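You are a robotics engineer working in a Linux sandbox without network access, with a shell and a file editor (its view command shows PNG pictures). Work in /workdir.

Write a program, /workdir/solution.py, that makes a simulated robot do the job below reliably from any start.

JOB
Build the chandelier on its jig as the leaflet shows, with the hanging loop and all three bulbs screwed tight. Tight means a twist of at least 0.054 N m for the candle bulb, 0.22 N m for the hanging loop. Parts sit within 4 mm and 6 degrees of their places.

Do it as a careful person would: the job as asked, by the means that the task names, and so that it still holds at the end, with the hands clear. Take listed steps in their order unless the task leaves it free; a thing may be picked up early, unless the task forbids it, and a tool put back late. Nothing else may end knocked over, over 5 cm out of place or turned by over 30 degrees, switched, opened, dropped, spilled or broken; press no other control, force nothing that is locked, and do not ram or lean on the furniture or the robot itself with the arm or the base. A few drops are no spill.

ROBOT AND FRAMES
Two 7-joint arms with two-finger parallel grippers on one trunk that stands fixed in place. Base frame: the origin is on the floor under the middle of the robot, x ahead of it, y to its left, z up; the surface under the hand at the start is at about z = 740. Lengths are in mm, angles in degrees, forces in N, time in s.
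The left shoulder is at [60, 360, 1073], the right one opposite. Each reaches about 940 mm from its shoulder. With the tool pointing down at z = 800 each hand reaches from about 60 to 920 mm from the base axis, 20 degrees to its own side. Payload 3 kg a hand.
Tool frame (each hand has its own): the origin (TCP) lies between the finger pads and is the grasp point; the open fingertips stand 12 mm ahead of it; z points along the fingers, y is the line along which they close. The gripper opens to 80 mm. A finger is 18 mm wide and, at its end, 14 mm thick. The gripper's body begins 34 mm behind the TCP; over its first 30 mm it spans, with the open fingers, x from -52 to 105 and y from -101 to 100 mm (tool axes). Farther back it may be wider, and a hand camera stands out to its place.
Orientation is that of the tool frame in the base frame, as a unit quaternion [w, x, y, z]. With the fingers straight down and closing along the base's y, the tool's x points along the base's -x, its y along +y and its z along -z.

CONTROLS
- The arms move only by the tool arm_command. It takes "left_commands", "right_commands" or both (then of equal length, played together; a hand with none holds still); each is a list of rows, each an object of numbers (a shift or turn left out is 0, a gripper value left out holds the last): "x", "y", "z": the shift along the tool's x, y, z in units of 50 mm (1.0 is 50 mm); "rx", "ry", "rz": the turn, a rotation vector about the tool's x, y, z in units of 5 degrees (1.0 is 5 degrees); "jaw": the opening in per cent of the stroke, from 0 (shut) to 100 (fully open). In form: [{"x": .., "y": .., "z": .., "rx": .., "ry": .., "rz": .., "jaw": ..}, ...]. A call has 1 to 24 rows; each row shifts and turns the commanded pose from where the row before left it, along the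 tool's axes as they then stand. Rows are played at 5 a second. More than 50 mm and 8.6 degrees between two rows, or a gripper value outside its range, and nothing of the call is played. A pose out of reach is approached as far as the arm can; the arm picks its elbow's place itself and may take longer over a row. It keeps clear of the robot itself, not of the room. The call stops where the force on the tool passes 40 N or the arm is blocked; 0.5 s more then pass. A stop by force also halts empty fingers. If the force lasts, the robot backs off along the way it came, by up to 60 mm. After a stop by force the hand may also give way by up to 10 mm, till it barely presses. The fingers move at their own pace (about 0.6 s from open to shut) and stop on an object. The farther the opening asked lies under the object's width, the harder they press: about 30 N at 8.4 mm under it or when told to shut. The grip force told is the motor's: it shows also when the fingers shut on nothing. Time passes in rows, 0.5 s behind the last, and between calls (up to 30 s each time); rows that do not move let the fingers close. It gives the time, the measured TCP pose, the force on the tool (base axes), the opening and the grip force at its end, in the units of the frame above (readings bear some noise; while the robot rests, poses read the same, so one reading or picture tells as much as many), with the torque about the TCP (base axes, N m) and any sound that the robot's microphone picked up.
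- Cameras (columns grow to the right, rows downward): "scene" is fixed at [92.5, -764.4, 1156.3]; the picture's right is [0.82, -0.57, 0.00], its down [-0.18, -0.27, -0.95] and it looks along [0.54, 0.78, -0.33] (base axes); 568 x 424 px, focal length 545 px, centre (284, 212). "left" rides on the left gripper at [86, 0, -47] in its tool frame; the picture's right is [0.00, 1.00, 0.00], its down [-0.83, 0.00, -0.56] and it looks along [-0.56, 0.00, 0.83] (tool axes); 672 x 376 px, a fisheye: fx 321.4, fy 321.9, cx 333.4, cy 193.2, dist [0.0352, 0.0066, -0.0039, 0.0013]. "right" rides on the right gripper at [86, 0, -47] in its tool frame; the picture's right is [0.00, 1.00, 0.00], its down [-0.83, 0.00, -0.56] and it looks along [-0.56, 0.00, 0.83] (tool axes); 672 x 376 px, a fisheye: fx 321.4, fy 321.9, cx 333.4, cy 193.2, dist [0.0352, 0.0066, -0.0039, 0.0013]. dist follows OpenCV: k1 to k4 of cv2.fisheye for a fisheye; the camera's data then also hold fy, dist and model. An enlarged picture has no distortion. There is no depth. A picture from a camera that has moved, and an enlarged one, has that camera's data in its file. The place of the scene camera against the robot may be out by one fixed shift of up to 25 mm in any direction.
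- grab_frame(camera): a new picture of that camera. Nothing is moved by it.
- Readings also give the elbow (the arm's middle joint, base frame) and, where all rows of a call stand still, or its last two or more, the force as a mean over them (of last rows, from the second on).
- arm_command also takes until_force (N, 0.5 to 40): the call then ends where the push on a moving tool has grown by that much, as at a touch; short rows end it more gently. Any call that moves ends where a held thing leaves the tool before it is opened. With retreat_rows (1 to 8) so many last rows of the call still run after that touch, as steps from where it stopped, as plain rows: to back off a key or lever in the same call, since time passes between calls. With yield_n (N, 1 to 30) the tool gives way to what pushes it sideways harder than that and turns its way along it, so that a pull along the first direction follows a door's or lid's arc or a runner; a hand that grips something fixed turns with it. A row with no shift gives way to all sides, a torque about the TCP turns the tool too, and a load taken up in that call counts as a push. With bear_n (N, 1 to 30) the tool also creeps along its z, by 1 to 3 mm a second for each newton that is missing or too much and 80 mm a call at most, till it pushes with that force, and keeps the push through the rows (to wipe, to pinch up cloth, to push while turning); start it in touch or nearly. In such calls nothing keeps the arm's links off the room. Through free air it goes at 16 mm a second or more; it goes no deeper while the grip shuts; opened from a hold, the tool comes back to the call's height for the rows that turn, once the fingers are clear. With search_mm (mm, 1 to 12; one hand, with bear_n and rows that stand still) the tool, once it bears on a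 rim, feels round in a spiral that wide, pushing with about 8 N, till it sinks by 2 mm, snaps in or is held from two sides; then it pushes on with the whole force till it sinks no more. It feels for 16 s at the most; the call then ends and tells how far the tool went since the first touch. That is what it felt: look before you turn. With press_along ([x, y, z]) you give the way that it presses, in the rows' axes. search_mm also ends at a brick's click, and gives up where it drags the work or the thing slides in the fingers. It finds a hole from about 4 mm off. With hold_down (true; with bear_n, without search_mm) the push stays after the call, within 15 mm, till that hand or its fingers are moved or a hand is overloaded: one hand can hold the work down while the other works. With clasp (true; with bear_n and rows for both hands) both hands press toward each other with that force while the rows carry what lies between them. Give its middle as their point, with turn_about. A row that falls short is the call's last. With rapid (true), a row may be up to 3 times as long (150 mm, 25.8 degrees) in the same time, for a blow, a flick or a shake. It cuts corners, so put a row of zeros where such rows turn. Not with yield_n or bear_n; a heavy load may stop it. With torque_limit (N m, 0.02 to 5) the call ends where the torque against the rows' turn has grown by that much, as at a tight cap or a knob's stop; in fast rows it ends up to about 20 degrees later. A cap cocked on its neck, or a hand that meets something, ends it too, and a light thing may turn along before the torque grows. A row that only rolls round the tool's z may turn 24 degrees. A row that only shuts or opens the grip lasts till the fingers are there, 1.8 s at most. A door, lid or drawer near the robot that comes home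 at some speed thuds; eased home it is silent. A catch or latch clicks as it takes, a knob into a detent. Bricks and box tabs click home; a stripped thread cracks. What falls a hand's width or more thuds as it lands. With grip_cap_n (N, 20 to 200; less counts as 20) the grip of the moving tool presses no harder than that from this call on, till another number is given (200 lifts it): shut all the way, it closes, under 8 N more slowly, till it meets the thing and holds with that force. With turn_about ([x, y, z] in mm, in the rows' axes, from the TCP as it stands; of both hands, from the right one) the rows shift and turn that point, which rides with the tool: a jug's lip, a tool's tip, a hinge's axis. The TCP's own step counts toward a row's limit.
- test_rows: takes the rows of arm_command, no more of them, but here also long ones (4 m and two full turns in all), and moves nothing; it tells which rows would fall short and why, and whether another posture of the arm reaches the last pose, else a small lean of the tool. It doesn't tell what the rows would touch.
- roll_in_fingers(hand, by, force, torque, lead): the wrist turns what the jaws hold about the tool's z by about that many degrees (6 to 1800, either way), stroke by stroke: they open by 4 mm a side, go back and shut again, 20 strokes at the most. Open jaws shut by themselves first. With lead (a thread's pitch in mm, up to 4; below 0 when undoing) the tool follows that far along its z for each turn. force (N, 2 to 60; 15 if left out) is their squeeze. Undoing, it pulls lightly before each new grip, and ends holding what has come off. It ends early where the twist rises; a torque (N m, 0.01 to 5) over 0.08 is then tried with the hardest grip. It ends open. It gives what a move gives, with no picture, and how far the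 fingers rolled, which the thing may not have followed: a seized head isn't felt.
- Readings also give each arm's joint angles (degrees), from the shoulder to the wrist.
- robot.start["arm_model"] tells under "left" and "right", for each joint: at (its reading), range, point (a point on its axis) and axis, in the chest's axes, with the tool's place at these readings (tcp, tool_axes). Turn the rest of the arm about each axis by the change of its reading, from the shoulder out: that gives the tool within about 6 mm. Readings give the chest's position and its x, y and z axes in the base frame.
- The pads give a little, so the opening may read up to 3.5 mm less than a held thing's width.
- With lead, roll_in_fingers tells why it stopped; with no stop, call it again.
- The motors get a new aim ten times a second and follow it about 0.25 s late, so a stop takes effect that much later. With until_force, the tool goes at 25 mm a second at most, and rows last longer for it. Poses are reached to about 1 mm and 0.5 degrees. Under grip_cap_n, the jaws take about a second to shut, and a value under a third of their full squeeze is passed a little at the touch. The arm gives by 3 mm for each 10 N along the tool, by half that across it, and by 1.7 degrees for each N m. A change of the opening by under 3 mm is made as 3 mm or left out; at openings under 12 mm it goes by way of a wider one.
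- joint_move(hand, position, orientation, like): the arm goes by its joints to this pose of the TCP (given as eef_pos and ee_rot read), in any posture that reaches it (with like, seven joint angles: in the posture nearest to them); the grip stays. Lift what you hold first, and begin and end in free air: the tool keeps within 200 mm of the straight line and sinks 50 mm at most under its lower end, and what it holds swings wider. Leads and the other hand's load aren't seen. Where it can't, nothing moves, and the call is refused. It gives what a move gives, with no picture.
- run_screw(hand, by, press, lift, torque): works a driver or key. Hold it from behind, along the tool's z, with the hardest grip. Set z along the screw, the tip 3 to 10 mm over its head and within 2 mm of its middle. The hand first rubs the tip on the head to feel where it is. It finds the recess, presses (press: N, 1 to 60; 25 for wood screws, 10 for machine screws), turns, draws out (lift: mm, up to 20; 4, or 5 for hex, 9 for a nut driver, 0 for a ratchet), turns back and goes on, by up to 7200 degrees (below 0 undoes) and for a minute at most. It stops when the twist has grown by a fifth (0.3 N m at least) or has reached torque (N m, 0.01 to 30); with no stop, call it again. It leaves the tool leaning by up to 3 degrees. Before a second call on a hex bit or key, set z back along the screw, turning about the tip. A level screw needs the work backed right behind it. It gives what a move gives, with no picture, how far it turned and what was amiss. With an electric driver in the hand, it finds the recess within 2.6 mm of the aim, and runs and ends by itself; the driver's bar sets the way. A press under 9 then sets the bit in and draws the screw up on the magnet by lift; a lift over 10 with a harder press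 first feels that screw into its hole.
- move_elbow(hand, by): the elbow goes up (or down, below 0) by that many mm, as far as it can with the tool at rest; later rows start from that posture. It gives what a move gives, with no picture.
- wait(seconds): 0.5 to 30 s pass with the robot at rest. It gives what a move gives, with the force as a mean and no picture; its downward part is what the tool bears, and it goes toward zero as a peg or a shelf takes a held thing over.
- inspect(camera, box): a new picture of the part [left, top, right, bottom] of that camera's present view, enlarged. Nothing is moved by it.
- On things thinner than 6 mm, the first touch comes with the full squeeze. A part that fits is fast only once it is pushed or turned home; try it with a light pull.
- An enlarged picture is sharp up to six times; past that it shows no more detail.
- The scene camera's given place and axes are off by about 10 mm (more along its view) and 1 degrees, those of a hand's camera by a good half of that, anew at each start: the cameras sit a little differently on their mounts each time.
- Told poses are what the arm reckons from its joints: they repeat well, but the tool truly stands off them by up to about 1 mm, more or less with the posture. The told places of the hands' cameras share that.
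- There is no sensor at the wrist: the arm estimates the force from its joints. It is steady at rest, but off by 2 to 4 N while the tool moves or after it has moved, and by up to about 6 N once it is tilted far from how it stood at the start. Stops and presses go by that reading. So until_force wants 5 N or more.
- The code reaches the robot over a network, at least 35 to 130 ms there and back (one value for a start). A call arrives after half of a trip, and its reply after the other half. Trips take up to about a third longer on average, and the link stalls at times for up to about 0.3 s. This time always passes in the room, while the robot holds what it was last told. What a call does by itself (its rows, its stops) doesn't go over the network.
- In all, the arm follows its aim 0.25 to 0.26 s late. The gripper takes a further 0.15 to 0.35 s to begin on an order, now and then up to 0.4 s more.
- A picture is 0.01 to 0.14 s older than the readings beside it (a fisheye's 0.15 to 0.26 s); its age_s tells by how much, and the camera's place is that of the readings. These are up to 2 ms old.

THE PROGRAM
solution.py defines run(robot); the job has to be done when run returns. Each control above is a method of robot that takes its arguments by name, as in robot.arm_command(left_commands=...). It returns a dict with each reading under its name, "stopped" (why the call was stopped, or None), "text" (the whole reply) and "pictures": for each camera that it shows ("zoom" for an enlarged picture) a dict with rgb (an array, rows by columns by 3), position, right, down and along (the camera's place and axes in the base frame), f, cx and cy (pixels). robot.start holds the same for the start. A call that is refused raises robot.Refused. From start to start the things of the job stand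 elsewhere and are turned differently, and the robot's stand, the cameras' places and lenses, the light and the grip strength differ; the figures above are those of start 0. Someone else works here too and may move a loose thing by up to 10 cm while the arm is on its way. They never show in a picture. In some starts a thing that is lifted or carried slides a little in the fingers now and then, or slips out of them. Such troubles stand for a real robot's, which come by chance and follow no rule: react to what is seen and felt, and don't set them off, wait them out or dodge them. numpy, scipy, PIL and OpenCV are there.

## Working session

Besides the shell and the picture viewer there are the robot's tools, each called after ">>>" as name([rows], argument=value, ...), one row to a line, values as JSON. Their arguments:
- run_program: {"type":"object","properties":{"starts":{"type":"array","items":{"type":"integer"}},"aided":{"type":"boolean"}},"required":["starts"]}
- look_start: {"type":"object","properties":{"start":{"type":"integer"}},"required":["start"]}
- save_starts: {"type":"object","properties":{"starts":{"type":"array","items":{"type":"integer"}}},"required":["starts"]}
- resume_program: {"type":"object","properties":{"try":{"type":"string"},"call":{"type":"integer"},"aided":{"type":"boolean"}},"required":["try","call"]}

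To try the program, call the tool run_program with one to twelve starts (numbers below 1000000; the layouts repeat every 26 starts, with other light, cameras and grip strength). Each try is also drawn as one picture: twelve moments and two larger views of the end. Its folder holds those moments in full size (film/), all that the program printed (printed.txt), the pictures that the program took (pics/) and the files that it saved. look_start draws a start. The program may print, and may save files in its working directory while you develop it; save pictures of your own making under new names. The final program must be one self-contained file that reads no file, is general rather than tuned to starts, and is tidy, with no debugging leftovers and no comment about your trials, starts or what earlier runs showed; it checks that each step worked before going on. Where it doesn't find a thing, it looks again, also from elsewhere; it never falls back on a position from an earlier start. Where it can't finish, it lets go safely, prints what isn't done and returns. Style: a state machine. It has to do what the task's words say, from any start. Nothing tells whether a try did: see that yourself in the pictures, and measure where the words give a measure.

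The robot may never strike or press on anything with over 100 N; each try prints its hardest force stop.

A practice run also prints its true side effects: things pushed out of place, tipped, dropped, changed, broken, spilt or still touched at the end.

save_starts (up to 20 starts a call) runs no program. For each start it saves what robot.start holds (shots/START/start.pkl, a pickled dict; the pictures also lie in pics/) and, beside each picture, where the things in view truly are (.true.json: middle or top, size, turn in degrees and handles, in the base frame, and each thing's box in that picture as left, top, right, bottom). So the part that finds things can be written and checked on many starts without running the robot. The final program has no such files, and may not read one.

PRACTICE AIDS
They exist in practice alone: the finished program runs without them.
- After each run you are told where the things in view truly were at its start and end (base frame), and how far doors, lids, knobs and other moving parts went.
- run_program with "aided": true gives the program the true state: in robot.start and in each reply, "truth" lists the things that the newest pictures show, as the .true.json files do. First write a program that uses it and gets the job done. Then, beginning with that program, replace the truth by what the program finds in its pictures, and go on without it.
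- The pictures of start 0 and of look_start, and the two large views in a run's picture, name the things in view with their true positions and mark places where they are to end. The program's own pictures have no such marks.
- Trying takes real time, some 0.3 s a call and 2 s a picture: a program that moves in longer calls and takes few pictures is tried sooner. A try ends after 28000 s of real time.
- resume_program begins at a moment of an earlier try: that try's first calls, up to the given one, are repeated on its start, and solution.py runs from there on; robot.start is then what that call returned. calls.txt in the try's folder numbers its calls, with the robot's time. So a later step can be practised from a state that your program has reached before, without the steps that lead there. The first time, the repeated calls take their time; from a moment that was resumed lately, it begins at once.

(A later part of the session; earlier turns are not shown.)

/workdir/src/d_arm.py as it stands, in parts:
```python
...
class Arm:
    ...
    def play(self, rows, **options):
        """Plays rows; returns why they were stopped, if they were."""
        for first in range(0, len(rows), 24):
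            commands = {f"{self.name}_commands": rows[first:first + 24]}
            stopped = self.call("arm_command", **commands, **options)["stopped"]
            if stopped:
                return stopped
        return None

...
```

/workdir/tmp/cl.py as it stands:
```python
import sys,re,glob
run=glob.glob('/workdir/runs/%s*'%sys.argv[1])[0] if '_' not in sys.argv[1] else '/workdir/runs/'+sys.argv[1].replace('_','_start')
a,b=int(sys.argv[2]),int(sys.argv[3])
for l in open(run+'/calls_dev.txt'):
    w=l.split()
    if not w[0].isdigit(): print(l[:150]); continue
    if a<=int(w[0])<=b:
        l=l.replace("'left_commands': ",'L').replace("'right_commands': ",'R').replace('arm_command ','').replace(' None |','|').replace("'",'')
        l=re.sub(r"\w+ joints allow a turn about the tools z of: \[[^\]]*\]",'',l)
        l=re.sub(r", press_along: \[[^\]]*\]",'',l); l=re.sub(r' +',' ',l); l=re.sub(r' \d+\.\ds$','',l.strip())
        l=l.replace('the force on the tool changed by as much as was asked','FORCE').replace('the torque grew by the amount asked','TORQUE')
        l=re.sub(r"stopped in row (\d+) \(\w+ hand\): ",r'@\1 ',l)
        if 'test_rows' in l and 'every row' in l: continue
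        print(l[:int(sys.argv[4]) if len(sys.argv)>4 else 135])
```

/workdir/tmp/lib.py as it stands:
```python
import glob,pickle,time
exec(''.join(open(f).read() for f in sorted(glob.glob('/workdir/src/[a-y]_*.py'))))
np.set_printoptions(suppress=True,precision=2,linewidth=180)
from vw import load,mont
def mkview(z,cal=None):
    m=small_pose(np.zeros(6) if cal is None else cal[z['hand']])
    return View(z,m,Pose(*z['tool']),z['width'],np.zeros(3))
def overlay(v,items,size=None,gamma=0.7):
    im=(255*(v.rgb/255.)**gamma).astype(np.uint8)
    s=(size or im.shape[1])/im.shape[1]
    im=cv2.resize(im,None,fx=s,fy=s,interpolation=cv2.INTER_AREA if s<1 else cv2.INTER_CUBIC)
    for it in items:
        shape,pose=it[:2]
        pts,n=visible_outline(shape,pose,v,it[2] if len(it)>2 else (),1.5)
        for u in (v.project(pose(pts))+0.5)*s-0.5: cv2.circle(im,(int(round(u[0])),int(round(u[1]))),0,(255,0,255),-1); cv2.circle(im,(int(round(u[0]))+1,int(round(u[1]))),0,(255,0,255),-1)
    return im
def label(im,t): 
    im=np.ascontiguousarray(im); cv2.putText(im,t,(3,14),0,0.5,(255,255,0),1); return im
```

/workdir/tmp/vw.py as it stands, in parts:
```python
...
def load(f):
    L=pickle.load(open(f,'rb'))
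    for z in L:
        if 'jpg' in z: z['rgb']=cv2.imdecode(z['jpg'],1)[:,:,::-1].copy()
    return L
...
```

>>> run_program(starts=[1,2,3,4,5,6,7], aided=true)

```text
start 1: the program ran to its end; ended at 1686 s after 966 calls; force stops 0; side effects: none; picture: runs/024_start1/film.png
truly, at the start (base frame, mm): chandelier arm middle [567.0, 110.0, 803.0], turned -180.0 degrees; brass cup middle [369.0, 11.0, 747.0], turned 30.0 degrees; candle sleeve middle [332.0, 201.0, 765.0], turned 12.0 degrees; glass shade middle [688.0, -592.0, 795.0], turned -78.0 degrees; chandelier arm middle [567.0, 180.0, 803.0], turned -180.0 degrees; brass cup middle [610.0, 33.0, 747.0], turned -95.0 degrees; candle sleeve middle [402.0, 103.0, 765.0], turned 18.0 degrees; glass shade middle [655.0, -374.0, 795.0], turned 56.0 degrees; chandelier arm middle [567.0, 250.0, 803.0], turned -180.0 degrees; brass cup middle [425.0, 187.0, 747.0], turned -9.0 degrees; candle sleeve middle [604.0, 333.0, 765.0], turned 63.0 degrees; glass shade middle [418.0, -501.0, 795.0], turned 67.0 degrees; hub cover middle [645.0, -218.0, 755.0], turned 4.0 degrees; stem column middle [425.0, -256.0, 777.0], turned -31.0 degrees; brass collar middle [562.0, -235.0, 752.0], turned 166.0 degrees; candle bulb middle [483.0, 9.0, 757.0], turned 46.0 degrees
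truly, at the end (base frame, mm): chandelier arm middle [472.0, -32.0, 818.0], turned 119.0 degrees; brass cup middle [448.0, 8.0, 824.0], turned 159.0 degrees; candle sleeve middle [448.0, -206.0, 848.0], turned 65.0 degrees; glass shade middle [688.0, -592.0, 795.0], turned -78.0 degrees; chandelier arm middle [471.0, -166.0, 819.0], turned -120.0 degrees; brass cup middle [447.0, -207.0, 825.0], turned 157.0 degrees; candle sleeve middle [448.0, 8.0, 847.0], turned -152.0 degrees; glass shade middle [655.0, -374.0, 795.0], turned 56.0 degrees; chandelier arm middle [587.0, -100.0, 818.0], turned -1.0 degrees; brass cup middle [633.0, -101.0, 824.0], turned 43.0 degrees; candle sleeve middle [634.0, -101.0, 847.0], turned 34.0 degrees; glass shade middle [418.0, -501.0, 795.0], turned 67.0 degrees; hub cover middle [510.0, -99.0, 827.0], turned 154.0 degrees; stem column middle [510.0, -99.0, 879.0], turned 69.0 degrees; brass collar middle [510.0, -99.0, 929.0], turned -123.0 degrees; candle bulb middle [634.0, -101.0, 892.0], turned 87.0 degrees
R 178 FETCH arm the left arm did not get through: stopped in row 20 (left ha
R 182 FETCH arm the left arm did not get through: stopped in row 3 (left han
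R 186 FETCH arm the left arm did not get through: stopped in row 4 (left han
R 190 FETCH arm the left arm did not get through: stopped in row 4 (left han
R 347 FETCH collar the fingers met something on the way to the collar
R 356 FETCH collar the fingers met something on the way to the collar
R 852 FETCH bulb there is no room for the hand at the bulb
R 872 HAND_OVER bulb the left arm did not get through: stopped in row 11 (left ha
Stopped: no hand can bring a bulb to its place. Not done: bulb, shade, shade, shade.

start 2: the program ran to its end; ended at 1127 s after 624 calls; force stops 0; side effects: none; picture: runs/024_start2/film.png
truly, at the start (base frame, mm): chandelier arm middle [617.0, 160.0, 803.0], turned -180.0 degrees; brass cup middle [574.0, 418.0, 747.0], turned 115.0 degrees; candle sleeve middle [552.0, -172.0, 765.0], turned 64.0 degrees; glass shade middle [707.0, -182.0, 795.0], turned -17.0 degrees; chandelier arm middle [617.0, 230.0, 803.0], turned -180.0 degrees; brass cup middle [475.0, 128.0, 747.0], turned -108.0 degrees; candle sleeve middle [375.0, 14.0, 765.0], turned 95.0 degrees; glass shade middle [750.0, -286.0, 795.0], turned -92.0 degrees; chandelier arm middle [617.0, 300.0, 803.0], turned -180.0 degrees; brass cup middle [456.0, 340.0, 747.0], turned -73.0 degrees; candle sleeve middle [435.0, 203.0, 765.0], turned -180.0 degrees; glass shade middle [713.0, -473.0, 795.0], turned 175.0 degrees; hub cover middle [454.0, -28.0, 755.0], turned -17.0 degrees; stem column middle [538.0, -457.0, 777.0], turned -28.0 degrees; brass collar middle [508.0, -353.0, 752.0], turned 23.0 degrees; candle bulb middle [639.0, -43.0, 757.0], turned -147.0 degrees
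truly, at the end (base frame, mm): chandelier arm middle [634.0, -79.0, 780.0], turned -4.0 degrees; brass cup middle [574.0, 418.0, 747.0], turned 115.0 degrees; candle sleeve middle [552.0, -172.0, 765.0], turned 64.0 degrees; glass shade middle [707.0, -182.0, 795.0], turned -17.0 degrees; chandelier arm middle [647.0, -13.0, 757.0], turned -4.0 degrees; brass cup middle [475.0, 128.0, 747.0], turned -108.0 degrees; candle sleeve middle [375.0, 14.0, 765.0], turned 95.0 degrees; glass shade middle [750.0, -286.0, 795.0], turned -92.0 degrees; chandelier arm middle [636.0, -36.0, 797.0], turned -15.0 degrees; brass cup middle [456.0, 340.0, 747.0], turned -73.0 degrees; candle sleeve middle [435.0, 203.0, 765.0], turned -180.0 degrees; glass shade middle [713.0, -473.0, 795.0], turned 175.0 degrees; hub cover middle [454.0, -28.0, 755.0], turned -17.0 degrees; stem column middle [538.0, -457.0, 777.0], turned -28.0 degrees; brass collar middle [508.0, -353.0, 752.0], turned 23.0 degrees; candle bulb middle [642.0, -47.0, 757.0], turned -141.0 degrees
R 162 FETCH arm the fingers met something on the way to the bulb
R 171 FETCH arm the fingers met something on the way to the bulb
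R 180 FETCH arm the fingers met something on the way to the bulb
R 189 FETCH arm the fingers met something on the way to the bulb
R 226 INSERT arm the arm is not where it should be
R 339 INSERT arm the arm does not go on
R 355 INSERT arm the arm is not where it should be
R 415 INSERT arm the arm is not where it should be
Stopped: not found: bulb. Not done: arm, arm, arm, cover, column, collar, loop, cup, cup, cup, sleeve, sleeve, sleeve, bulb, bulb, bulb, shade, shade, shade.

start 3: the program ran to its end; ended at 1859 s after 1224 calls; force stops 0; side effects: none; picture: runs/024_start3/film.png
truly, at the start (base frame, mm): chandelier arm middle [717.0, 260.0, 803.0], turned -180.0 degrees; brass cup middle [514.0, 90.0, 747.0], turned 129.0 degrees; candle sleeve middle [818.0, 198.0, 765.0], turned 73.0 degrees; glass shade middle [518.0, -53.0, 795.0], turned 162.0 degrees; chandelier arm middle [717.0, 330.0, 803.0], turned -180.0 degrees; brass cup middle [579.0, 233.0, 747.0], turned 6.0 degrees; candle sleeve middle [546.0, 453.0, 765.0], turned -112.0 degrees; glass shade middle [540.0, -363.0, 795.0], turned 60.0 degrees; chandelier arm middle [717.0, 400.0, 803.0], turned -180.0 degrees; brass cup middle [644.0, 518.0, 747.0], turned 86.0 degrees; candle sleeve middle [735.0, 156.0, 765.0], turned -180.0 degrees; glass shade middle [902.0, -288.0, 795.0], turned 93.0 degrees; hub cover middle [639.0, -72.0, 755.0], turned -80.0 degrees; stem column middle [830.0, -421.0, 777.0], turned -174.0 degrees; brass collar middle [620.0, -418.0, 752.0], turned -70.0 degrees; candle bulb middle [557.0, -182.0, 757.0], turned 34.0 degrees
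truly, at the end (base frame, mm): chandelier arm middle [737.0, 49.0, 819.0], turned -1.0 degrees; brass cup middle [599.0, -58.0, 824.0], turned 111.0 degrees; candle sleeve middle [599.0, -58.0, 847.0], turned -46.0 degrees; glass shade middle [518.0, -53.0, 795.0], turned 162.0 degrees; chandelier arm middle [622.0, -17.0, 818.0], turned -120.0 degrees; brass cup middle [597.0, 157.0, 824.0], turned 38.0 degrees; candle sleeve middle [784.0, 50.0, 848.0], turned 137.0 degrees; glass shade middle [540.0, -363.0, 795.0], turned 60.0 degrees; chandelier arm middle [621.0, 117.0, 818.0], turned 120.0 degrees; brass cup middle [784.0, 50.0, 825.0], turned 137.0 degrees; candle sleeve middle [597.0, 157.0, 847.0], turned -178.0 degrees; glass shade middle [902.0, -288.0, 795.0], turned 93.0 degrees; hub cover middle [660.0, 50.0, 827.0], turned -48.0 degrees; stem column middle [659.0, 50.0, 879.0], turned -94.0 degrees; brass collar middle [659.0, 50.0, 929.0], turned -21.0 degrees; candle bulb middle [784.0, 49.0, 893.0], turned -115.0 degrees
R 193 FETCH arm the fingers met something on the way to the bulb
R 202 FETCH arm the fingers met something on the way to the bulb
R 212 FETCH arm the fingers met something on the way to the bulb
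R 221 FETCH arm the fingers met something on the way to the bulb
R 234 INSERT arm no way for the left arm
R 235 INSERT arm no way for the left arm
R 236 INSERT arm no way for the left arm
R 810 INSERT sleeve no way for the left arm
R 966 SCREW bulb the bulb is not down on its seat
R 1010 SCREW bulb the bulb is not down on its seat
Stopped: no hand can bring a bulb to its place. Not done: bulb, shade, shade, shade.

start 4: the program ran to its end; ended at 2078 s after 1299 calls; force stops 0; side effects: none; picture: runs/024_start4/film.png
truly, at the start (base frame, mm): chandelier arm middle [667.0, 260.0, 803.0], turned -180.0 degrees; brass cup middle [728.0, 142.0, 747.0], turned 145.0 degrees; candle sleeve middle [724.0, 58.0, 765.0], turned 120.0 degrees; glass shade middle [811.0, -263.0, 795.0], turned -101.0 degrees; chandelier arm middle [667.0, 330.0, 803.0], turned -180.0 degrees; brass cup middle [657.0, 528.0, 747.0], turned 125.0 degrees; candle sleeve middle [559.0, 187.0, 765.0], turned -74.0 degrees; glass shade middle [732.0, -402.0, 795.0], turned 173.0 degrees; chandelier arm middle [667.0, 400.0, 803.0], turned -180.0 degrees; brass cup middle [507.0, 419.0, 747.0], turned -137.0 degrees; candle sleeve middle [607.0, 190.0, 765.0], turned -9.0 degrees; glass shade middle [444.0, -161.0, 795.0], turned 31.0 degrees; hub cover middle [531.0, -325.0, 755.0], turned -159.0 degrees; stem column middle [520.0, -153.0, 777.0], turned 177.0 degrees; brass collar middle [772.0, -151.0, 752.0], turned -82.0 degrees; candle bulb middle [409.0, 14.0, 757.0], turned -46.0 degrees
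truly, at the end (base frame, mm): chandelier arm middle [572.0, 117.0, 819.0], turned 119.0 degrees; brass cup middle [547.0, -57.0, 823.0], turned 116.0 degrees; candle sleeve middle [547.0, -58.0, 846.0], turned -106.0 degrees; glass shade middle [547.0, -58.0, 875.0], turned -170.0 degrees; chandelier arm middle [571.0, -17.0, 818.0], turned -121.0 degrees; brass cup middle [734.0, 49.0, 823.0], turned 135.0 degrees; candle sleeve middle [735.0, 49.0, 846.0], turned -85.0 degrees; glass shade middle [551.0, 158.0, 877.0], turned 2.0 degrees; chandelier arm middle [688.0, 50.0, 818.0], turned 0.0 degrees; brass cup middle [550.0, 158.0, 825.0], turned 144.0 degrees; candle sleeve middle [550.0, 158.0, 847.0], turned 14.0 degrees; glass shade middle [736.0, 48.0, 875.0], turned 177.0 degrees; hub cover middle [610.0, 50.0, 827.0], turned 50.0 degrees; stem column middle [610.0, 50.0, 879.0], turned 63.0 degrees; brass collar middle [610.0, 50.0, 929.0], turned -167.0 degrees; candle bulb middle [736.0, 50.0, 891.0], turned 130.0 degrees
R 188 FETCH arm the fingers met something on the way to the sleeve
R 434 HAND_OVER loop the right hand did not get the loop
R 489 SCREW loop the right arm did not get through: out of reach
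R 960 SCREW bulb there is no room to turn the bulb
R 991 SCREW bulb the bulb is not down on its seat
R 1022 SCREW bulb the bulb is not down on its seat
R 1205 FETCH shade the right arm did not get through: out of reach
The chandelier is built.

start 5: the program ran to its end; ended at 1731 s after 919 calls; force stops 0; side effects: lamp sleeve2 is still touched; picture: runs/024_start5/film.png
truly, at the start (base frame, mm): chandelier arm middle [717.0, 210.0, 803.0], turned -180.0 degrees; brass cup middle [689.0, 130.0, 747.0], turned 119.0 degrees; candle sleeve middle [460.0, 242.0, 765.0], turned 174.0 degrees; glass shade middle [775.0, -457.0, 795.0], turned 132.0 degrees; chandelier arm middle [717.0, 280.0, 803.0], turned -180.0 degrees; brass cup middle [503.0, 64.0, 747.0], turned 76.0 degrees; candle sleeve middle [835.0, 78.0, 765.0], turned -85.0 degrees; glass shade middle [810.0, -109.0, 795.0], turned 11.0 degrees; chandelier arm middle [717.0, 350.0, 803.0], turned -180.0 degrees; brass cup middle [552.0, 381.0, 747.0], turned -41.0 degrees; candle sleeve middle [847.0, 396.0, 765.0], turned 93.0 degrees; glass shade middle [801.0, -267.0, 795.0], turned -5.0 degrees; hub cover middle [579.0, -178.0, 755.0], turned -125.0 degrees; stem column middle [516.0, -71.0, 777.0], turned 138.0 degrees; brass collar middle [743.0, -144.0, 752.0], turned 171.0 degrees; candle bulb middle [863.0, -290.0, 757.0], turned 153.0 degrees
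truly, at the end (base frame, mm): chandelier arm middle [738.0, 0.0, 818.0], turned 0.0 degrees; brass cup middle [600.0, 108.0, 825.0], turned -129.0 degrees; candle sleeve middle [785.0, -2.0, 846.0], turned 25.0 degrees; glass shade middle [775.0, -457.0, 795.0], turned 132.0 degrees; chandelier arm middle [622.0, 67.0, 819.0], turned 119.0 degrees; brass cup middle [600.0, -108.0, 824.0], turned -172.0 degrees; candle sleeve middle [835.0, 78.0, 765.0], turned -85.0 degrees; glass shade middle [810.0, -109.0, 795.0], turned 11.0 degrees; chandelier arm middle [622.0, -67.0, 818.0], turned -119.0 degrees; brass cup middle [784.0, -1.0, 824.0], turned 60.0 degrees; candle sleeve middle [309.0, 471.0, 1066.0], turned -131.0 degrees; glass shade middle [801.0, -267.0, 795.0], turned -5.0 degrees; hub cover middle [660.0, 0.0, 827.0], turned 23.0 degrees; stem column middle [661.0, 0.0, 879.0], turned -176.0 degrees; brass collar middle [660.0, -1.0, 929.0], turned -152.0 degrees; candle bulb middle [863.0, -290.0, 757.0], turned 153.0 degrees
R 424 SCREW loop the right arm did not get through: out of reach
R 693 INSERT sleeve the sleeve is not down on its seat
R 702 FETCH sleeve the right arm did not get through: out of reach
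R 734 INSERT sleeve the sleeve does not go on
R 750 INSERT sleeve the sleeve does not go on
R 766 INSERT sleeve the sleeve does not go on
R 803 INSERT sleeve the sleeve does not go on
R 818 INSERT sleeve the sleeve does not go on
R 834 INSERT sleeve the sleeve does not go on
R 856 INSERT sleeve no way for the left arm
R 857 INSERT sleeve no way for the left arm
R 873 INSERT sleeve the sleeve does not go on
While stopping: the left arm did not get through: out of reach.
Stopped: the sleeve does not go on. Not done: sleeve, sleeve, sleeve, bulb, bulb, bulb, shade, shade, shade.

start 6: the program ran to its end; ended at 605 s after 390 calls; force stops 0; side effects: none; picture: runs/024_start6/film.png
truly, at the start (base frame, mm): chandelier arm middle [667.0, 210.0, 803.0], turned -180.0 degrees; brass cup middle [759.0, 70.0, 747.0], turned -40.0 degrees; candle sleeve middle [508.0, 306.0, 765.0], turned -80.0 degrees; glass shade middle [700.0, -138.0, 795.0], turned 145.0 degrees; chandelier arm middle [667.0, 280.0, 803.0], turned -180.0 degrees; brass cup middle [461.0, -77.0, 747.0], turned -154.0 degrees; candle sleeve middle [480.0, 188.0, 765.0], turned -38.0 degrees; glass shade middle [496.0, -380.0, 795.0], turned 93.0 degrees; chandelier arm middle [667.0, 350.0, 803.0], turned -180.0 degrees; brass cup middle [787.0, 175.0, 747.0], turned 172.0 degrees; candle sleeve middle [441.0, 324.0, 765.0], turned 171.0 degrees; glass shade middle [774.0, -434.0, 795.0], turned 170.0 degrees; hub cover middle [537.0, -235.0, 755.0], turned 53.0 degrees; stem column middle [431.0, -243.0, 777.0], turned -174.0 degrees; brass collar middle [572.0, -378.0, 752.0], turned 40.0 degrees; candle bulb middle [471.0, 112.0, 757.0], turned 67.0 degrees
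truly, at the end (base frame, mm): chandelier arm middle [571.0, -67.0, 818.0], turned -120.0 degrees; brass cup middle [759.0, 70.0, 747.0], turned -40.0 degrees; candle sleeve middle [508.0, 306.0, 765.0], turned -80.0 degrees; glass shade middle [806.0, -261.0, 795.0], turned -24.0 degrees; chandelier arm middle [571.0, 68.0, 818.0], turned 120.0 degrees; brass cup middle [461.0, -77.0, 747.0], turned -154.0 degrees; candle sleeve middle [480.0, 188.0, 765.0], turned -38.0 degrees; glass shade middle [496.0, -380.0, 795.0], turned 93.0 degrees; chandelier arm middle [688.0, 1.0, 818.0], turned 0.0 degrees; brass cup middle [787.0, 175.0, 747.0], turned 172.0 degrees; candle sleeve middle [441.0, 324.0, 765.0], turned 171.0 degrees; glass shade middle [774.0, -434.0, 795.0], turned 170.0 degrees; hub cover middle [610.0, 0.0, 827.0], turned -166.0 degrees; stem column middle [610.0, 0.0, 880.0], turned 153.0 degrees; brass collar middle [610.0, 0.0, 929.0], turned -5.0 degrees; candle bulb middle [471.0, 112.0, 757.0], turned 67.0 degrees
R 189 FETCH arm the fingers met something on the way to the loop
R 198 FETCH arm the fingers met something on the way to the loop
R 207 FETCH arm the fingers met something on the way to the loop
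R 216 FETCH arm the fingers met something on the way to the loop
Stopped: no hand can bring a loop to its place. Not done: loop, cup, cup, cup, sleeve, sleeve, sleeve, bulb, bulb, bulb, shade, shade, shade.

start 7: the program ran to its end; ended at 2318 s after 1416 calls; force stops 0; side effects: none; picture: runs/024_start7/film.png
truly, at the start (base frame, mm): chandelier arm middle [567.0, 110.0, 803.0], turned -180.0 degrees; brass cup middle [412.0, 121.0, 747.0], turned -29.0 degrees; candle sleeve middle [343.0, -155.0, 765.0], turned -18.0 degrees; glass shade middle [512.0, -239.0, 795.0], turned -44.0 degrees; chandelier arm middle [567.0, 180.0, 803.0], turned -180.0 degrees; brass cup middle [633.0, -86.0, 747.0], turned -163.0 degrees; candle sleeve middle [634.0, -14.0, 765.0], turned -162.0 degrees; glass shade middle [710.0, -371.0, 795.0], turned 96.0 degrees; chandelier arm middle [567.0, 250.0, 803.0], turned -180.0 degrees; brass cup middle [406.0, 270.0, 747.0], turned -19.0 degrees; candle sleeve middle [380.0, 47.0, 765.0], turned 23.0 degrees; glass shade middle [539.0, -563.0, 795.0], turned -38.0 degrees; hub cover middle [402.0, -289.0, 755.0], turned 31.0 degrees; stem column middle [401.0, -192.0, 777.0], turned 34.0 degrees; brass collar middle [662.0, -299.0, 752.0], turned -94.0 degrees; candle bulb middle [743.0, -473.0, 757.0], turned 21.0 degrees
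truly, at the end (base frame, mm): chandelier arm middle [472.0, -34.0, 819.0], turned 120.0 degrees; brass cup middle [635.0, -102.0, 824.0], turned -38.0 degrees; candle sleeve middle [635.0, -102.0, 847.0], turned 44.0 degrees; glass shade middle [445.0, -208.0, 876.0], turned 26.0 degrees; chandelier arm middle [470.0, -167.0, 818.0], turned -121.0 degrees; brass cup middle [446.0, -207.0, 824.0], turned 86.0 degrees; candle sleeve middle [448.0, 7.0, 848.0], turned 74.0 degrees; glass shade middle [635.0, -101.0, 876.0], turned 166.0 degrees; chandelier arm middle [587.0, -101.0, 818.0], turned -1.0 degrees; brass cup middle [449.0, 7.0, 825.0], turned -48.0 degrees; candle sleeve middle [446.0, -207.0, 847.0], turned -139.0 degrees; glass shade middle [449.0, 6.0, 877.0], turned 71.0 degrees; hub cover middle [510.0, -101.0, 827.0], turned 59.0 degrees; stem column middle [510.0, -101.0, 879.0], turned -125.0 degrees; brass collar middle [510.0, -101.0, 929.0], turned -141.0 degrees; candle bulb middle [635.0, -102.0, 892.0], turned 83.0 degrees
R 372 FETCH loop the fingers met something on the way to the loop
R 632 FETCH cup the cup is not where it should be
R 696 INSERT cup no way for the right arm
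R 697 INSERT cup no way for the right arm
R 698 INSERT cup no way for the right arm
R 719 INSERT cup no way for the right arm
R 720 INSERT cup no way for the right arm
R 721 INSERT cup no way for the right arm
R 837 INSERT sleeve the sleeve is not down on its seat
R 865 INSERT sleeve the sleeve is not down on its seat
R 893 INSERT sleeve the sleeve is not down on its seat
R 1187 HAND_OVER bulb the left arm did not get through: out of reach
R 1200 HAND_OVER bulb the left arm did not get through: out of reach
R 1213 HAND_OVER bulb the left arm did not get through: out of reach
The chandelier is built.
```

```bash
cd /workdir; tail -9 tmp/mon.txt; awk 'NR%3==2{print $3}' tmp/mon.txt | tr '\n' ' '; grep -o 'average: [0-9.]*' tmp/mon.txt | cut -d' ' -f2 | tr '\n' ' '; pkill -f 'sleep 120'; for s in 1 2 3 4 5 6 7; do cp -n runs/024_start$s/stock.pkl tmp/stock$s.pkl; done; du -sh runs; df -h . | tail -1
```

```text
20:32:40
Mem:            3984         586        3421          13         201        3397
 20:32:40 up  4:44,  0 users,  load average: 0.04, 0.09, 0.32
20:34:40
Mem:            3984         614        3400          13         188        3370
 20:34:40 up  4:46,  0 users,  load average: 0.08, 0.07, 0.28
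20:36:40
Mem:            3984         345        3410          13         462        3639
 20:36:40 up  4:48,  0 users,  load average: 0.22, 0.09, 0.26
332 2122 2188 2092 2179 2534 2727 2137 1987 1954 1868 1888 1627 1650 1598 1603 1602 1606 1604 1383 1378 1164 1153 970 586 614 345 0.42 3.38 4.30 6.41 6.89 3.08 0.80 0.63 0.36 0.21 0.09 0.16 0.52 0.53 0.38 0.09 0.13 0.19 0.04 0.08 0.04 0.00 0.17 0.21 0.04 0.08 0.22 2.0G	runs
/dev/vda        252G  3.5G   78G   5% /
```

```bash
cd /workdir; c="python3 tmp/cl.py"; echo S1; $c 024_1 174 182 260; $c 024_1 343 347 150;  $c 024_1 870 872 260; echo S2; $c 024_2 158 162 150; grep PLAN runs/024_start2/dev.txt | head -6; echo S3;  $c 024_3 189 193 150; grep PLAN runs/024_start3/dev.txt | head -6; echo S6; $c 024_6 185 189 150;  grep PLAN runs/024_start6/dev.txt | head -6
```

```text
S1
174 313.1 {L5} p [ 391. -140.7 805.3] F [0.5 0.1 0.6] M [-0.1, -0.06, -0.24] w 49.6 0.0| head pan, tilt: [-12.5, 52.0]
175 inspect {camera: left, box: [263, 172, 411, 363]}
176 316.3 {R1} p [ 300.3 -570.5 1080.3] F [ 1. -0.7 1.7] M [0.03, -0.03, 0.05] w 50.0 0.1| head pan, tilt: [-12.5, 52.0]
178 321.0 {L24} p [340.2 148.7 965.5] F [0.4 0.3 0.6] M [0.02, -0.17, -0.06] w 49.6 0.1 @20 the arm was blocked (forearm on something outside); the commanded pose is now the measured one | the left forearm leant on something, up to 53 N head pan, tilt: [-12.5,
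179 322.1 wait {seconds: 0.5} p [ 300.3 -571. 1080. ] F [0.5 0.5 2. ] M [-0.11, -0.02, 0.06] w 50.0 0.0| the left forearm leant on something, up to 11 N head pan, tilt: [-12.5, 52.0] stops so far: 1
180 324.9 {R1} p [ 300.9 -570.9 1080.4] F [0.8 0.4 2.2] M [-0.08, 0.04, 0.05] w 52.9 0.0| the left forearm leant on something, up to 11 N head pan, tilt: [-12.5, 52.0] stops so far: 1
182 327.4 {L16} p [337.7 148.6 969.6] F [0.2 0.9 0.4] M [-0.14, -0.14, -0.15] w 49.6 0.0 @3 the arm was blocked (forearm on something outside); the commanded pose is now the measured one | the left forearm leant on something, up to 62 N head pan, tilt: [-12.5,
343 606.6 {R5} p [ 562.8 -235.9 793.1] F [ 1.7 0.3 -0.8] M [-0.05, 0.1, 0.03] w 54.0 0.0| head pan, tilt: [-12.5, 52.0] hardest press of base, trunk o
344 inspect {camera: right, box: [250, 148, 431, 322]}
345 607.7 {R1} p [ 563. -235. 791.4] F [ 1.9 0.5 -1. ] M [-0.13, 0.16, 0.05] w 54.0 0.1| head pan, tilt: [-12.5, 52.0] hardest press of base, trunk or
346 608.5 {R1} p [ 562.7 -235.1 784.6] F [ 2.4 0.6 -0.4] M [-0.19, 0.14, 0.07] w 54.0 0.1| head pan, tilt: [-12.5, 52.0] hardest press of base, trunk 
347 610.0 {R7, until_force: 8} p [ 567. -232.2 780.3] F [ 2.6 0.4 -0.1] M [-0.14, 0.31, -0.01] w 54.0 0.1 @4 the arm was blocked (forearm on something
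870 inspect {camera: right, box: [265, 278, 421, 376]}
872 1500.7 {L18} p [ 335.2 217.2 1005.6] F [ 0. -1. 0.3] M [0.17, -0.11, -0.23] w 49.6 0.1 @11 the arm was blocked; the commanded pose is now the measured one | the left forearm leant on something, up to 28 N head pan, tilt: [-12.5, 52.0] hardest press of base
S2
158 285.1 {L5} p [642.5 -50.9 804.8] F [-0.2 -0.3 0.2] M [-0.04, -0.08, -0.09] w 52.9 0.1|
159 inspect {camera: left, box: [274, 147, 467, 313]}
160 286.2 {L1} p [643.5 -43.8 799.4] F [-0.9 -0.6 -0.4] M [-0.01, -0.13, 0.03] w 52.9 0.1|
161 287.0 {L1} p [644.3 -43.9 793.7] F [-0.5 -0.2 -0.1] M [-0.12, -0.07, 0.09] w 52.9 0.0|
162 289.1 {L7, until_force: 8} p [647.5 -52.4 777.2] F [-1.1 0. -0.3] M [-0.03, -0.01, -0.05] w 52.9 0.2 @7 the arm was blocked (forearm on something 
   PLAN bulb [631.1 -12.7 760.2] left az 146 tilt 12 Hold(height=41, width=35) left [ 374.5 -202.   760.2] 34.4
   PLAN bulb [628.4 -12.8 762.8] left az 148 tilt 12 Hold(height=41, width=35) left [ 374.4 -203.1  762.8] 39.4
   PLAN bulb [627.7 -12.6 763.7] left az 148 tilt 12 Hold(height=41, width=35) left [ 374.4 -203.3  763.7] 44.9
   PLAN bulb [627.9 -12.4 764.1] left az 148 tilt 12 Hold(height=41, width=35) left [ 374.4 -203.4  764.1] 50.6
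   PLAN arm [569.8 160.4 748.1] right az 120 tilt 10 Hold(height=101, width=17) right seat 8.9
   PLAN arm [569.7 229.8 748.2] left az 30 tilt 0 Hold(height=101, width=17) left seat 9.6
S3
189 346.2 {L5} p [779.1 50.3 805. ] F [0. 1.8 0.8] M [-0.19, -0.14, 0.15] w 80.1 0.1|
190 inspect {camera: left, box: [208, 151, 468, 321]}
191 347.4 {L1} p [778.4 51.4 799.4] F [-0.7 -0.2 0.9] M [0.1, -0.14, 0.03] w 80.1 0.1|
192 348.2 {L1} p [777.8 50.8 795.2] F [-1.1 0.3 1.1] M [-0.06, -0.12, 0.12] w 80.1 0.0|
193 349.8 {L7, until_force: 8} p [784.1 48.4 796.3] F [-1.2 2.1 -1.4] M [-0.24, -0.23, 0.11] w 80.1 0.1 @5 the arm was blocked (forearm on something o
   PLAN cover [638.6 -70.6 739.5] right az -40 tilt 0 Hold(height=33.5, width=24) right [ 804.5 -182.6  739.5] 22.6
   PLAN bulb [770.2  84.4 760. ] left az -166 tilt 0 Hold(height=32, width=64) left [588.1 398.  760. ] 34.1
   PLAN bulb [768.3  84.  761.9] left az 125 tilt 0 Hold(height=41, width=35) left [532.  364.7 761.9] 28.7
   PLAN bulb [768.3  85.6 763.4] left az -34 tilt 0 Hold(height=41, width=35) left [584.9 350.9 763.4] 31.7
   PLAN bulb [770.8  83.  762. ] left az 16 tilt 0 Hold(height=32, width=64) left [571.6 336.6 762. ] 32.1
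   PLAN arm [668.4 402.  748.2] left az -90 tilt 0 Hold(height=101, width=17) left seat 4.7
S6
185 320.9 {R5} p [742.1 -35.6 798.6] F [-1. 0.4 0.5] M [0.07, -0.04, -0.06] w 68.2 0.1|
186 inspect {camera: right, box: [242, 169, 415, 306]}
187 321.9 {R1} p [742. -35.8 795.6] F [-1.2 0.6 1.9] M [0.01, -0.11, 0.02] w 68.2 0.1|
188 322.6 {R1} p [742.3 -35.7 788.4] F [0.9 1.1 0.8] M [-0.04, 0.06, -0.02] w 68.2 0.1|
189 324.1 {R8, until_force: 8} p [746.9 -36.4 782.9] F [ 0.3 0.9 -0.4] M [-0.07, -0.04, 0.04] w 68.2 0.1 @5 the arm was blocked (forearm on something 
   PLAN shade [ 700.7 -138.8  739.8] right az 160 tilt 0 Hold(height=96, width=54) right [ 805.  -260.2  739.8] 6.5
   PLAN loop [742.9 -11.4 755.8] right az 0 tilt 0 Hold(height=25, width=50) right [ 730.2 -159.1  755.8] 62.6
   PLAN loop [742.3 -11.8 755.6] right az 0 tilt 0 Hold(height=25, width=50) right [ 730.1 -159.1  755.6] 68.6
   PLAN loop [742.  -11.8 755.8] right az 0 tilt 0 Hold(height=25, width=50) right [ 730.2 -159.1  755.8] 74.4
   PLAN loop [741.8 -11.6 756.1] right az 0 tilt 0 Hold(height=25, width=50) right [ 730.2 -159.1  756.1] 80.1
   PLAN arm [619.6 349.7 748.3] left az -90 tilt 0 Hold(height=101, width=17) left seat 3.6
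```

```bash
cd /workdir; for s in 1 2 3 4 5 6 7; do echo S$s; grep -E 'blocked|leant' runs/024_start$s/calls_dev.txt | grep -v 'wait' | sed -e 's/F \[.*w [0-9.]* [0-9.]*//' -e 's/; the commanded pose is now the measured one//g' -e 's/joints allow[^]]*]//' -e 's/head pan[^]]*]//' -e 's/arm_command//' | cut -c1-250 | head -7; done; grep -h 'hardest press' runs/024_start*/calls_dev.txt | sed 's/.*hardest press/hardest press/' | cut -c1-150 | sed 's/ [0-9.]*s$//' | sort | uniq -c | sort -rn | head -5; cat runs/024_start2/printed.txt | tail -5
```

```text
S1
178 321.0  {'left_commands': 24} p [340.2 148.7 965.5] (left hand): the arm was blocked (forearm on something outside) 1.9s
180 324.9  {'right_commands': 1} p [ 300.9 -570.9 1080.4]  None | right  the left forearm leant on something, up to 11 N  stops so far: 1 1.0s
182 327.4  {'left_commands': 16} p [337.7 148.6 969.6] (left hand): the arm was blocked (forearm on something outside) 1.0s
186 333.4  {'left_commands': 16} p [335.1 153.8 977.4] (left hand): the arm was blocked (forearm on something outside) 1.3s
190 339.4  {'left_commands': 16} p [333.7 159.4 984.8] (left hand): the arm was blocked (forearm on something outside) 0.8s
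347 610.0  {'right_commands': 7, 'until_force': 8} p [ 567.  -232.2  780.3] (right hand): the arm was blocked (forearm on something outside) 1.3s
349 613.0  {'right_commands': 1} p [ 566.6 -232.3  780.2]  None | right  the right forearm leant on something, up to 9 N  hardest press of base, trunk or arm so far: 59 N stops so far: 5 1.9s
S2
162 289.1  {'left_commands': 7, 'until_force': 8} p [647.5 -52.4 777.2] (left hand): the arm was blocked (forearm on something outside) 1.0s
164 297.4  {'left_commands': 1} p [647.4 -52.4 777.2]  None | left  the left forearm leant on something, up to 6 N hardest press of base, trunk or arm so far: 45 N stops so far: 1 3.3s
166 299.5  {'left_commands': 7} p [640.1 -50.3 875. ]  None | left  the left forearm leant on something, up to 6 N hardest press of base, trunk or arm so far: 45 N stops so far: 1 0.9s
171 305.4  {'left_commands': 7, 'until_force': 8} p [645.9 -51.3 775.7] (left hand): the arm was blocked (forearm on something outside) 1.3s
173 313.1  {'left_commands': 1} p [645.9 -51.3 775.7]  None | left  the left forearm leant on something, up to 7 N hardest press of base, trunk or arm so far: 46 N stops so far: 2 4.2s
175 315.2  {'left_commands': 7} p [639.3 -50.3 874.5]  None | left  the left forearm leant on something, up to 7 N hardest press of base, trunk or arm so far: 46 N stops so far: 2 1.2s
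180 320.9  {'left_commands': 7, 'until_force': 8} p [645.8 -52.1 775.8] (left hand): the arm was blocked (forearm on something outside) 1.3s
S3
193 349.8  {'left_commands': 7, 'until_force': 8} p [784.1  48.4 796.3] (left hand): the arm was blocked (forearm on something outside) 1.1s
195 354.3  {'left_commands': 1} p [783.7  48.9 795.3]  None | left  the left forearm leant on something, up to 6 N hardest press of base, trunk or arm so far: 45 N stops so far: 1 2.1s
202 363.6  {'left_commands': 8, 'until_force': 8} p [786.3  41.6 795.6] (left hand): the arm was blocked (forearm on something outside) 1.1s
204 367.8  {'left_commands': 1} p [785.7  42.2 795.7]  None | left  the left forearm leant on something, up to 5 N hardest press of base, trunk or arm so far: 45 N stops so far: 2 1.4s
206 373.5  {'left_commands': 24} p [781.4  44.7 884.8]  None | left  the left forearm leant on something, up to 5 N hardest press of base, trunk or arm so far: 45 N stops so far: 2 3.0s
212 380.0  {'left_commands': 8, 'until_force': 8} p [788.4  39.9 792.8] (left hand): the arm was blocked (forearm on something outside) 0.8s
221 392.3  {'left_commands': 7, 'until_force': 8} p [786.1  48.1 797.3] (left hand): the arm was blocked (forearm on something outside) 1.2s
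S4
188 321.3  {'right_commands': 7, 'until_force': 8} p [726.6  61.1 808.1] (right hand): the arm was blocked (forearm on something outside) 0.8s
190 323.6  {'right_commands': 1} p [726.7  61.1 808.1]  None | right  the right forearm leant on something, up to 6 N hardest press of base, trunk or arm so far: 44 N stops so far: 1 0.9s
192 328.9  {'right_commands': 22} p [722.7  56.1 890.4]  None | right  the right forearm leant on something, up to 6 N hardest press of base, trunk or arm so far: 44 N stops so far: 1 2.1s
702 1101.1  {'left_commands': 5, 'until_force': 8} p [726.  143.2 756.6]  None | left  the left forearm leant on something, up to 7 N hardest press of base, trunk or arm so far: 44 N stops so far: 1 1.1s
703 1102.8  {'left_commands': 1} p [724.9 143.7 756.6]  None | left  the left forearm leant on something, up to 7 N hardest press of base, trunk or arm so far: 44 N stops so far: 1 2.9s
704 1104.7  {'left_commands': 3} p [725.2 144.1 791.4]  None | left  the left forearm leant on something, up to 5 N hardest press of base, trunk or arm so far: 44 N stops so far: 1 2.0s
S5
S6
189 324.1  {'right_commands': 8, 'until_force': 8} p [746.9 -36.4 782.9] (right hand): the arm was blocked (forearm on something outside) 1.0s
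191 328.3  {'right_commands': 1} p [746.9 -36.3 783.1]  None | right  the right forearm leant on something, up to 5 N hardest press of base, trunk or arm so far: 41 N stops so far: 1 1.8s
193 330.5  {'right_commands': 7} p [742.6 -35.2 869.5]  None | right  the right forearm leant on something, up to 5 N hardest press of base, trunk or arm so far: 41 N stops so far: 1 1.3s
198 335.4  {'right_commands': 8, 'until_force': 8} p [747.5 -36.6 783.7] (right hand): the arm was blocked (forearm on something outside) 1.1s
207 346.6  {'right_commands': 8, 'until_force': 8} p [746.8 -36.7 784.2] (right hand): the arm was blocked (forearm on something outside) 1.0s
209 350.9  {'right_commands': 1} p [747.6 -35.9 785.5]  None | right  the right forearm leant on something, up to 5 N hardest press of base, trunk or arm so far: 44 N stops so far: 3 2.1s
211 353.0  {'right_commands': 7} p [741.1 -35.8 868.6]  None | right  the right forearm leant on something, up to 5 N hardest press of base, trunk or arm so far: 44 N stops so far: 3 1.5s
S7
372 599.3  {'right_commands': 8, 'until_force': 8} p [ 605.9 -227.8  767.6] (right hand): the arm was blocked (forearm on something outside) 2.1s
374 603.8  {'right_commands': 1} p [ 606.3 -228.   767.6]  None | right  the right forearm leant on something, up to 9 N hardest press of base, trunk or arm so far: 44 N stops so far: 1 4.5s
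376 608.2  {'right_commands': 18} p [ 610.2 -214.6  870.1]  None | right  the right forearm leant on something, up to 9 N hardest press of base, trunk or arm so far: 44 N stops so far: 1 2.9s
   1664 hardest press of base, trunk or arm so far: 44 N stops so far: 1
    823 hardest press of base, trunk or arm so far: 45 N stops so far: 4
    414 hardest press of base, trunk or arm so far: 59 N stops so far: 6
    279 hardest press of base, trunk or arm so far: 48 N stops so far: 4
    119 hardest press of base, trunk or arm so far: 44 N stops so far: 4
R 226 INSERT arm the arm is not where it should be
R 339 INSERT arm the arm does not go on
R 355 INSERT arm the arm is not where it should be
R 415 INSERT arm the arm is not where it should be
Stopped: not found: bulb. Not done: arm, arm, arm, cover, column, collar, loop, cup, cup, cup, sleeve, sleeve, sleeve, bulb, bulb, bulb, shade, shade, shade.
```

View /workdir/runs/024_start1/film.png

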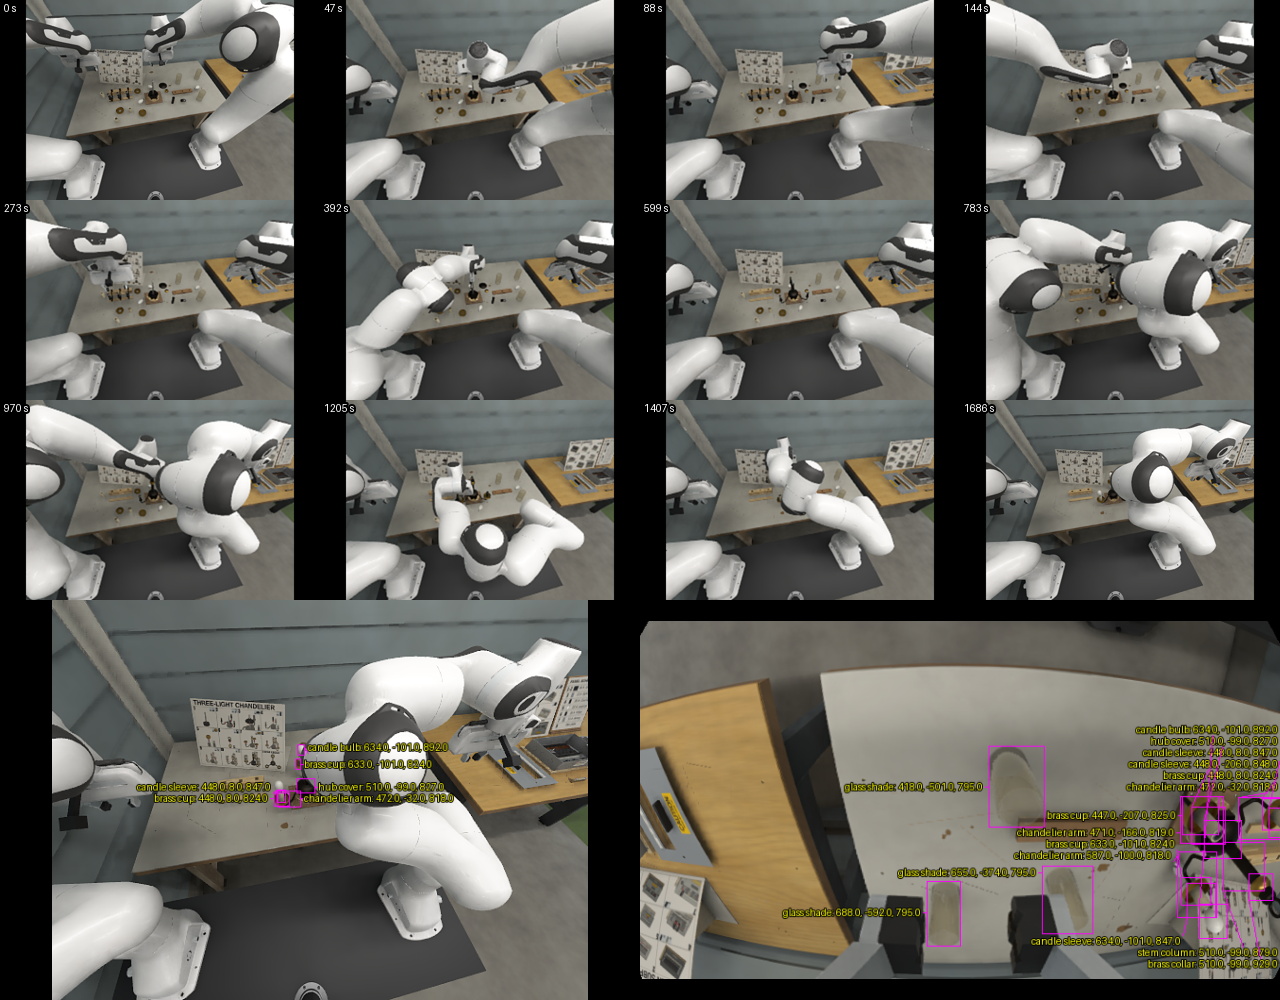

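```bash
cd /workdir/tmp; cat ik1.py | head -50; python3 - <<'E'
import pickle,numpy as np
s=pickle.load(open('/workdir/shots/0/start.pkl','rb'))
for h in('left','right'):
    m=s['arm_model'][h]
    for k,v in m.items(): print(h,k,np.round(v,3).tolist())
print([k for k in s])
import glob
for f in sorted(glob.glob('/workdir/shots/*/start.pkl'),key=lambda f:int(f.split('/')[3])):
    s=pickle.load(open(f,'rb')); print(f.split('/')[3],s['chest position'],s['arm_model']['left']['point'][0],s['pictures']['scene']['position'],[k for k in s if 'head' in k])
E
```

```text
from lib import *
def across(v,axis): return unit(v-(v*axis).sum(-1,keepdims=True)*axis)
def posture(sh,side,p,R):
    z=R[...,2]; fl=p-207*z; back=across(sh-fl,z)
    for _ in range(5):
        w=fl+88*back; span=np.linalg.norm(w-sh,axis=-1,keepdims=True); u=(w-sh)/span
        al=(326.6**2-392.8**2+span**2)/(2*span); n=across(UP,u)
        e=sh+al*u+np.sqrt(np.maximum(326.6**2-al**2,0))*n
        f=unit(w-e); fore=0.978*f-0.21*across(n,f); back=-across(fore,z)
    j6=np.degrees(np.arccos((fore*z).sum(-1)))
    j7=side*np.degrees(np.arctan2((back*R[...,1]).sum(-1),(back*R[...,0]).sum(-1)))
    return span,j6,j7,e
for f in ('008_start0','008_start10'):
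  last=None
  for z in load('../runs/%s/log.pkl'%f):
    s=1 if z['hand']=='left' else -1
    p,R=z['tool']
    if last is not None and np.allclose(p,last,atol=1): continue
    last=p
    sp,j6,j7,e=posture(vec(60,360*s,1073),s,p,R)
    print(z['hand'][0],p.round(),'az %4.0f tilt %3.0f'%(bearing(R[:,0]),np.degrees(np.arcsin(R[2,0]))),np.array(z['joints']).round(),'span %.0f j6 %.0f j7 %.0f'%(sp[0],j6,j7))
left at [5.02, -1.85, 7.52, 122.74, 0.3, 59.17, 12.29]
left range [[-164.0, 164.0], [-99.0, 99.0], [-164.0, 164.0], [6.0, 174.0], [-164.0, 164.0], [-33.0, 179.0], [-209.0, 119.0]]
left point [[60.0, 360.0, 0.0], [60.0, 360.0, 0.0], [49.8, 360.9, 315.8], [130.3, 343.0, 318.5], [493.4, 262.8, 192.1], [493.4, 262.8, 192.1], [579.2, 243.9, 85.0]]
left axis [[0.0, 0.0, -1.0], [0.088, 0.996, 0.0], [0.032, -0.003, -1.0], [0.217, 0.976, 0.004], [-0.838, 0.184, 0.514], [0.214, 0.977, -0.0], [0.001, 0.0, 1.0]]Traceback (most recent call last):
  File "<stdin>", line 5, in <module>
    return _wrapfunc(a, 'round', decimals=decimals, out=out)
    return _wrapit(obj, method, *args, **kwds)
    result = getattr(arr, method)(*args, **kwds)
numpy._core._exceptions._UFuncOutputCastingError: Cannot cast ufunc 'multiply' output from dtype('float64') to dtype('bool') with casting rule 'same_kind'
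```

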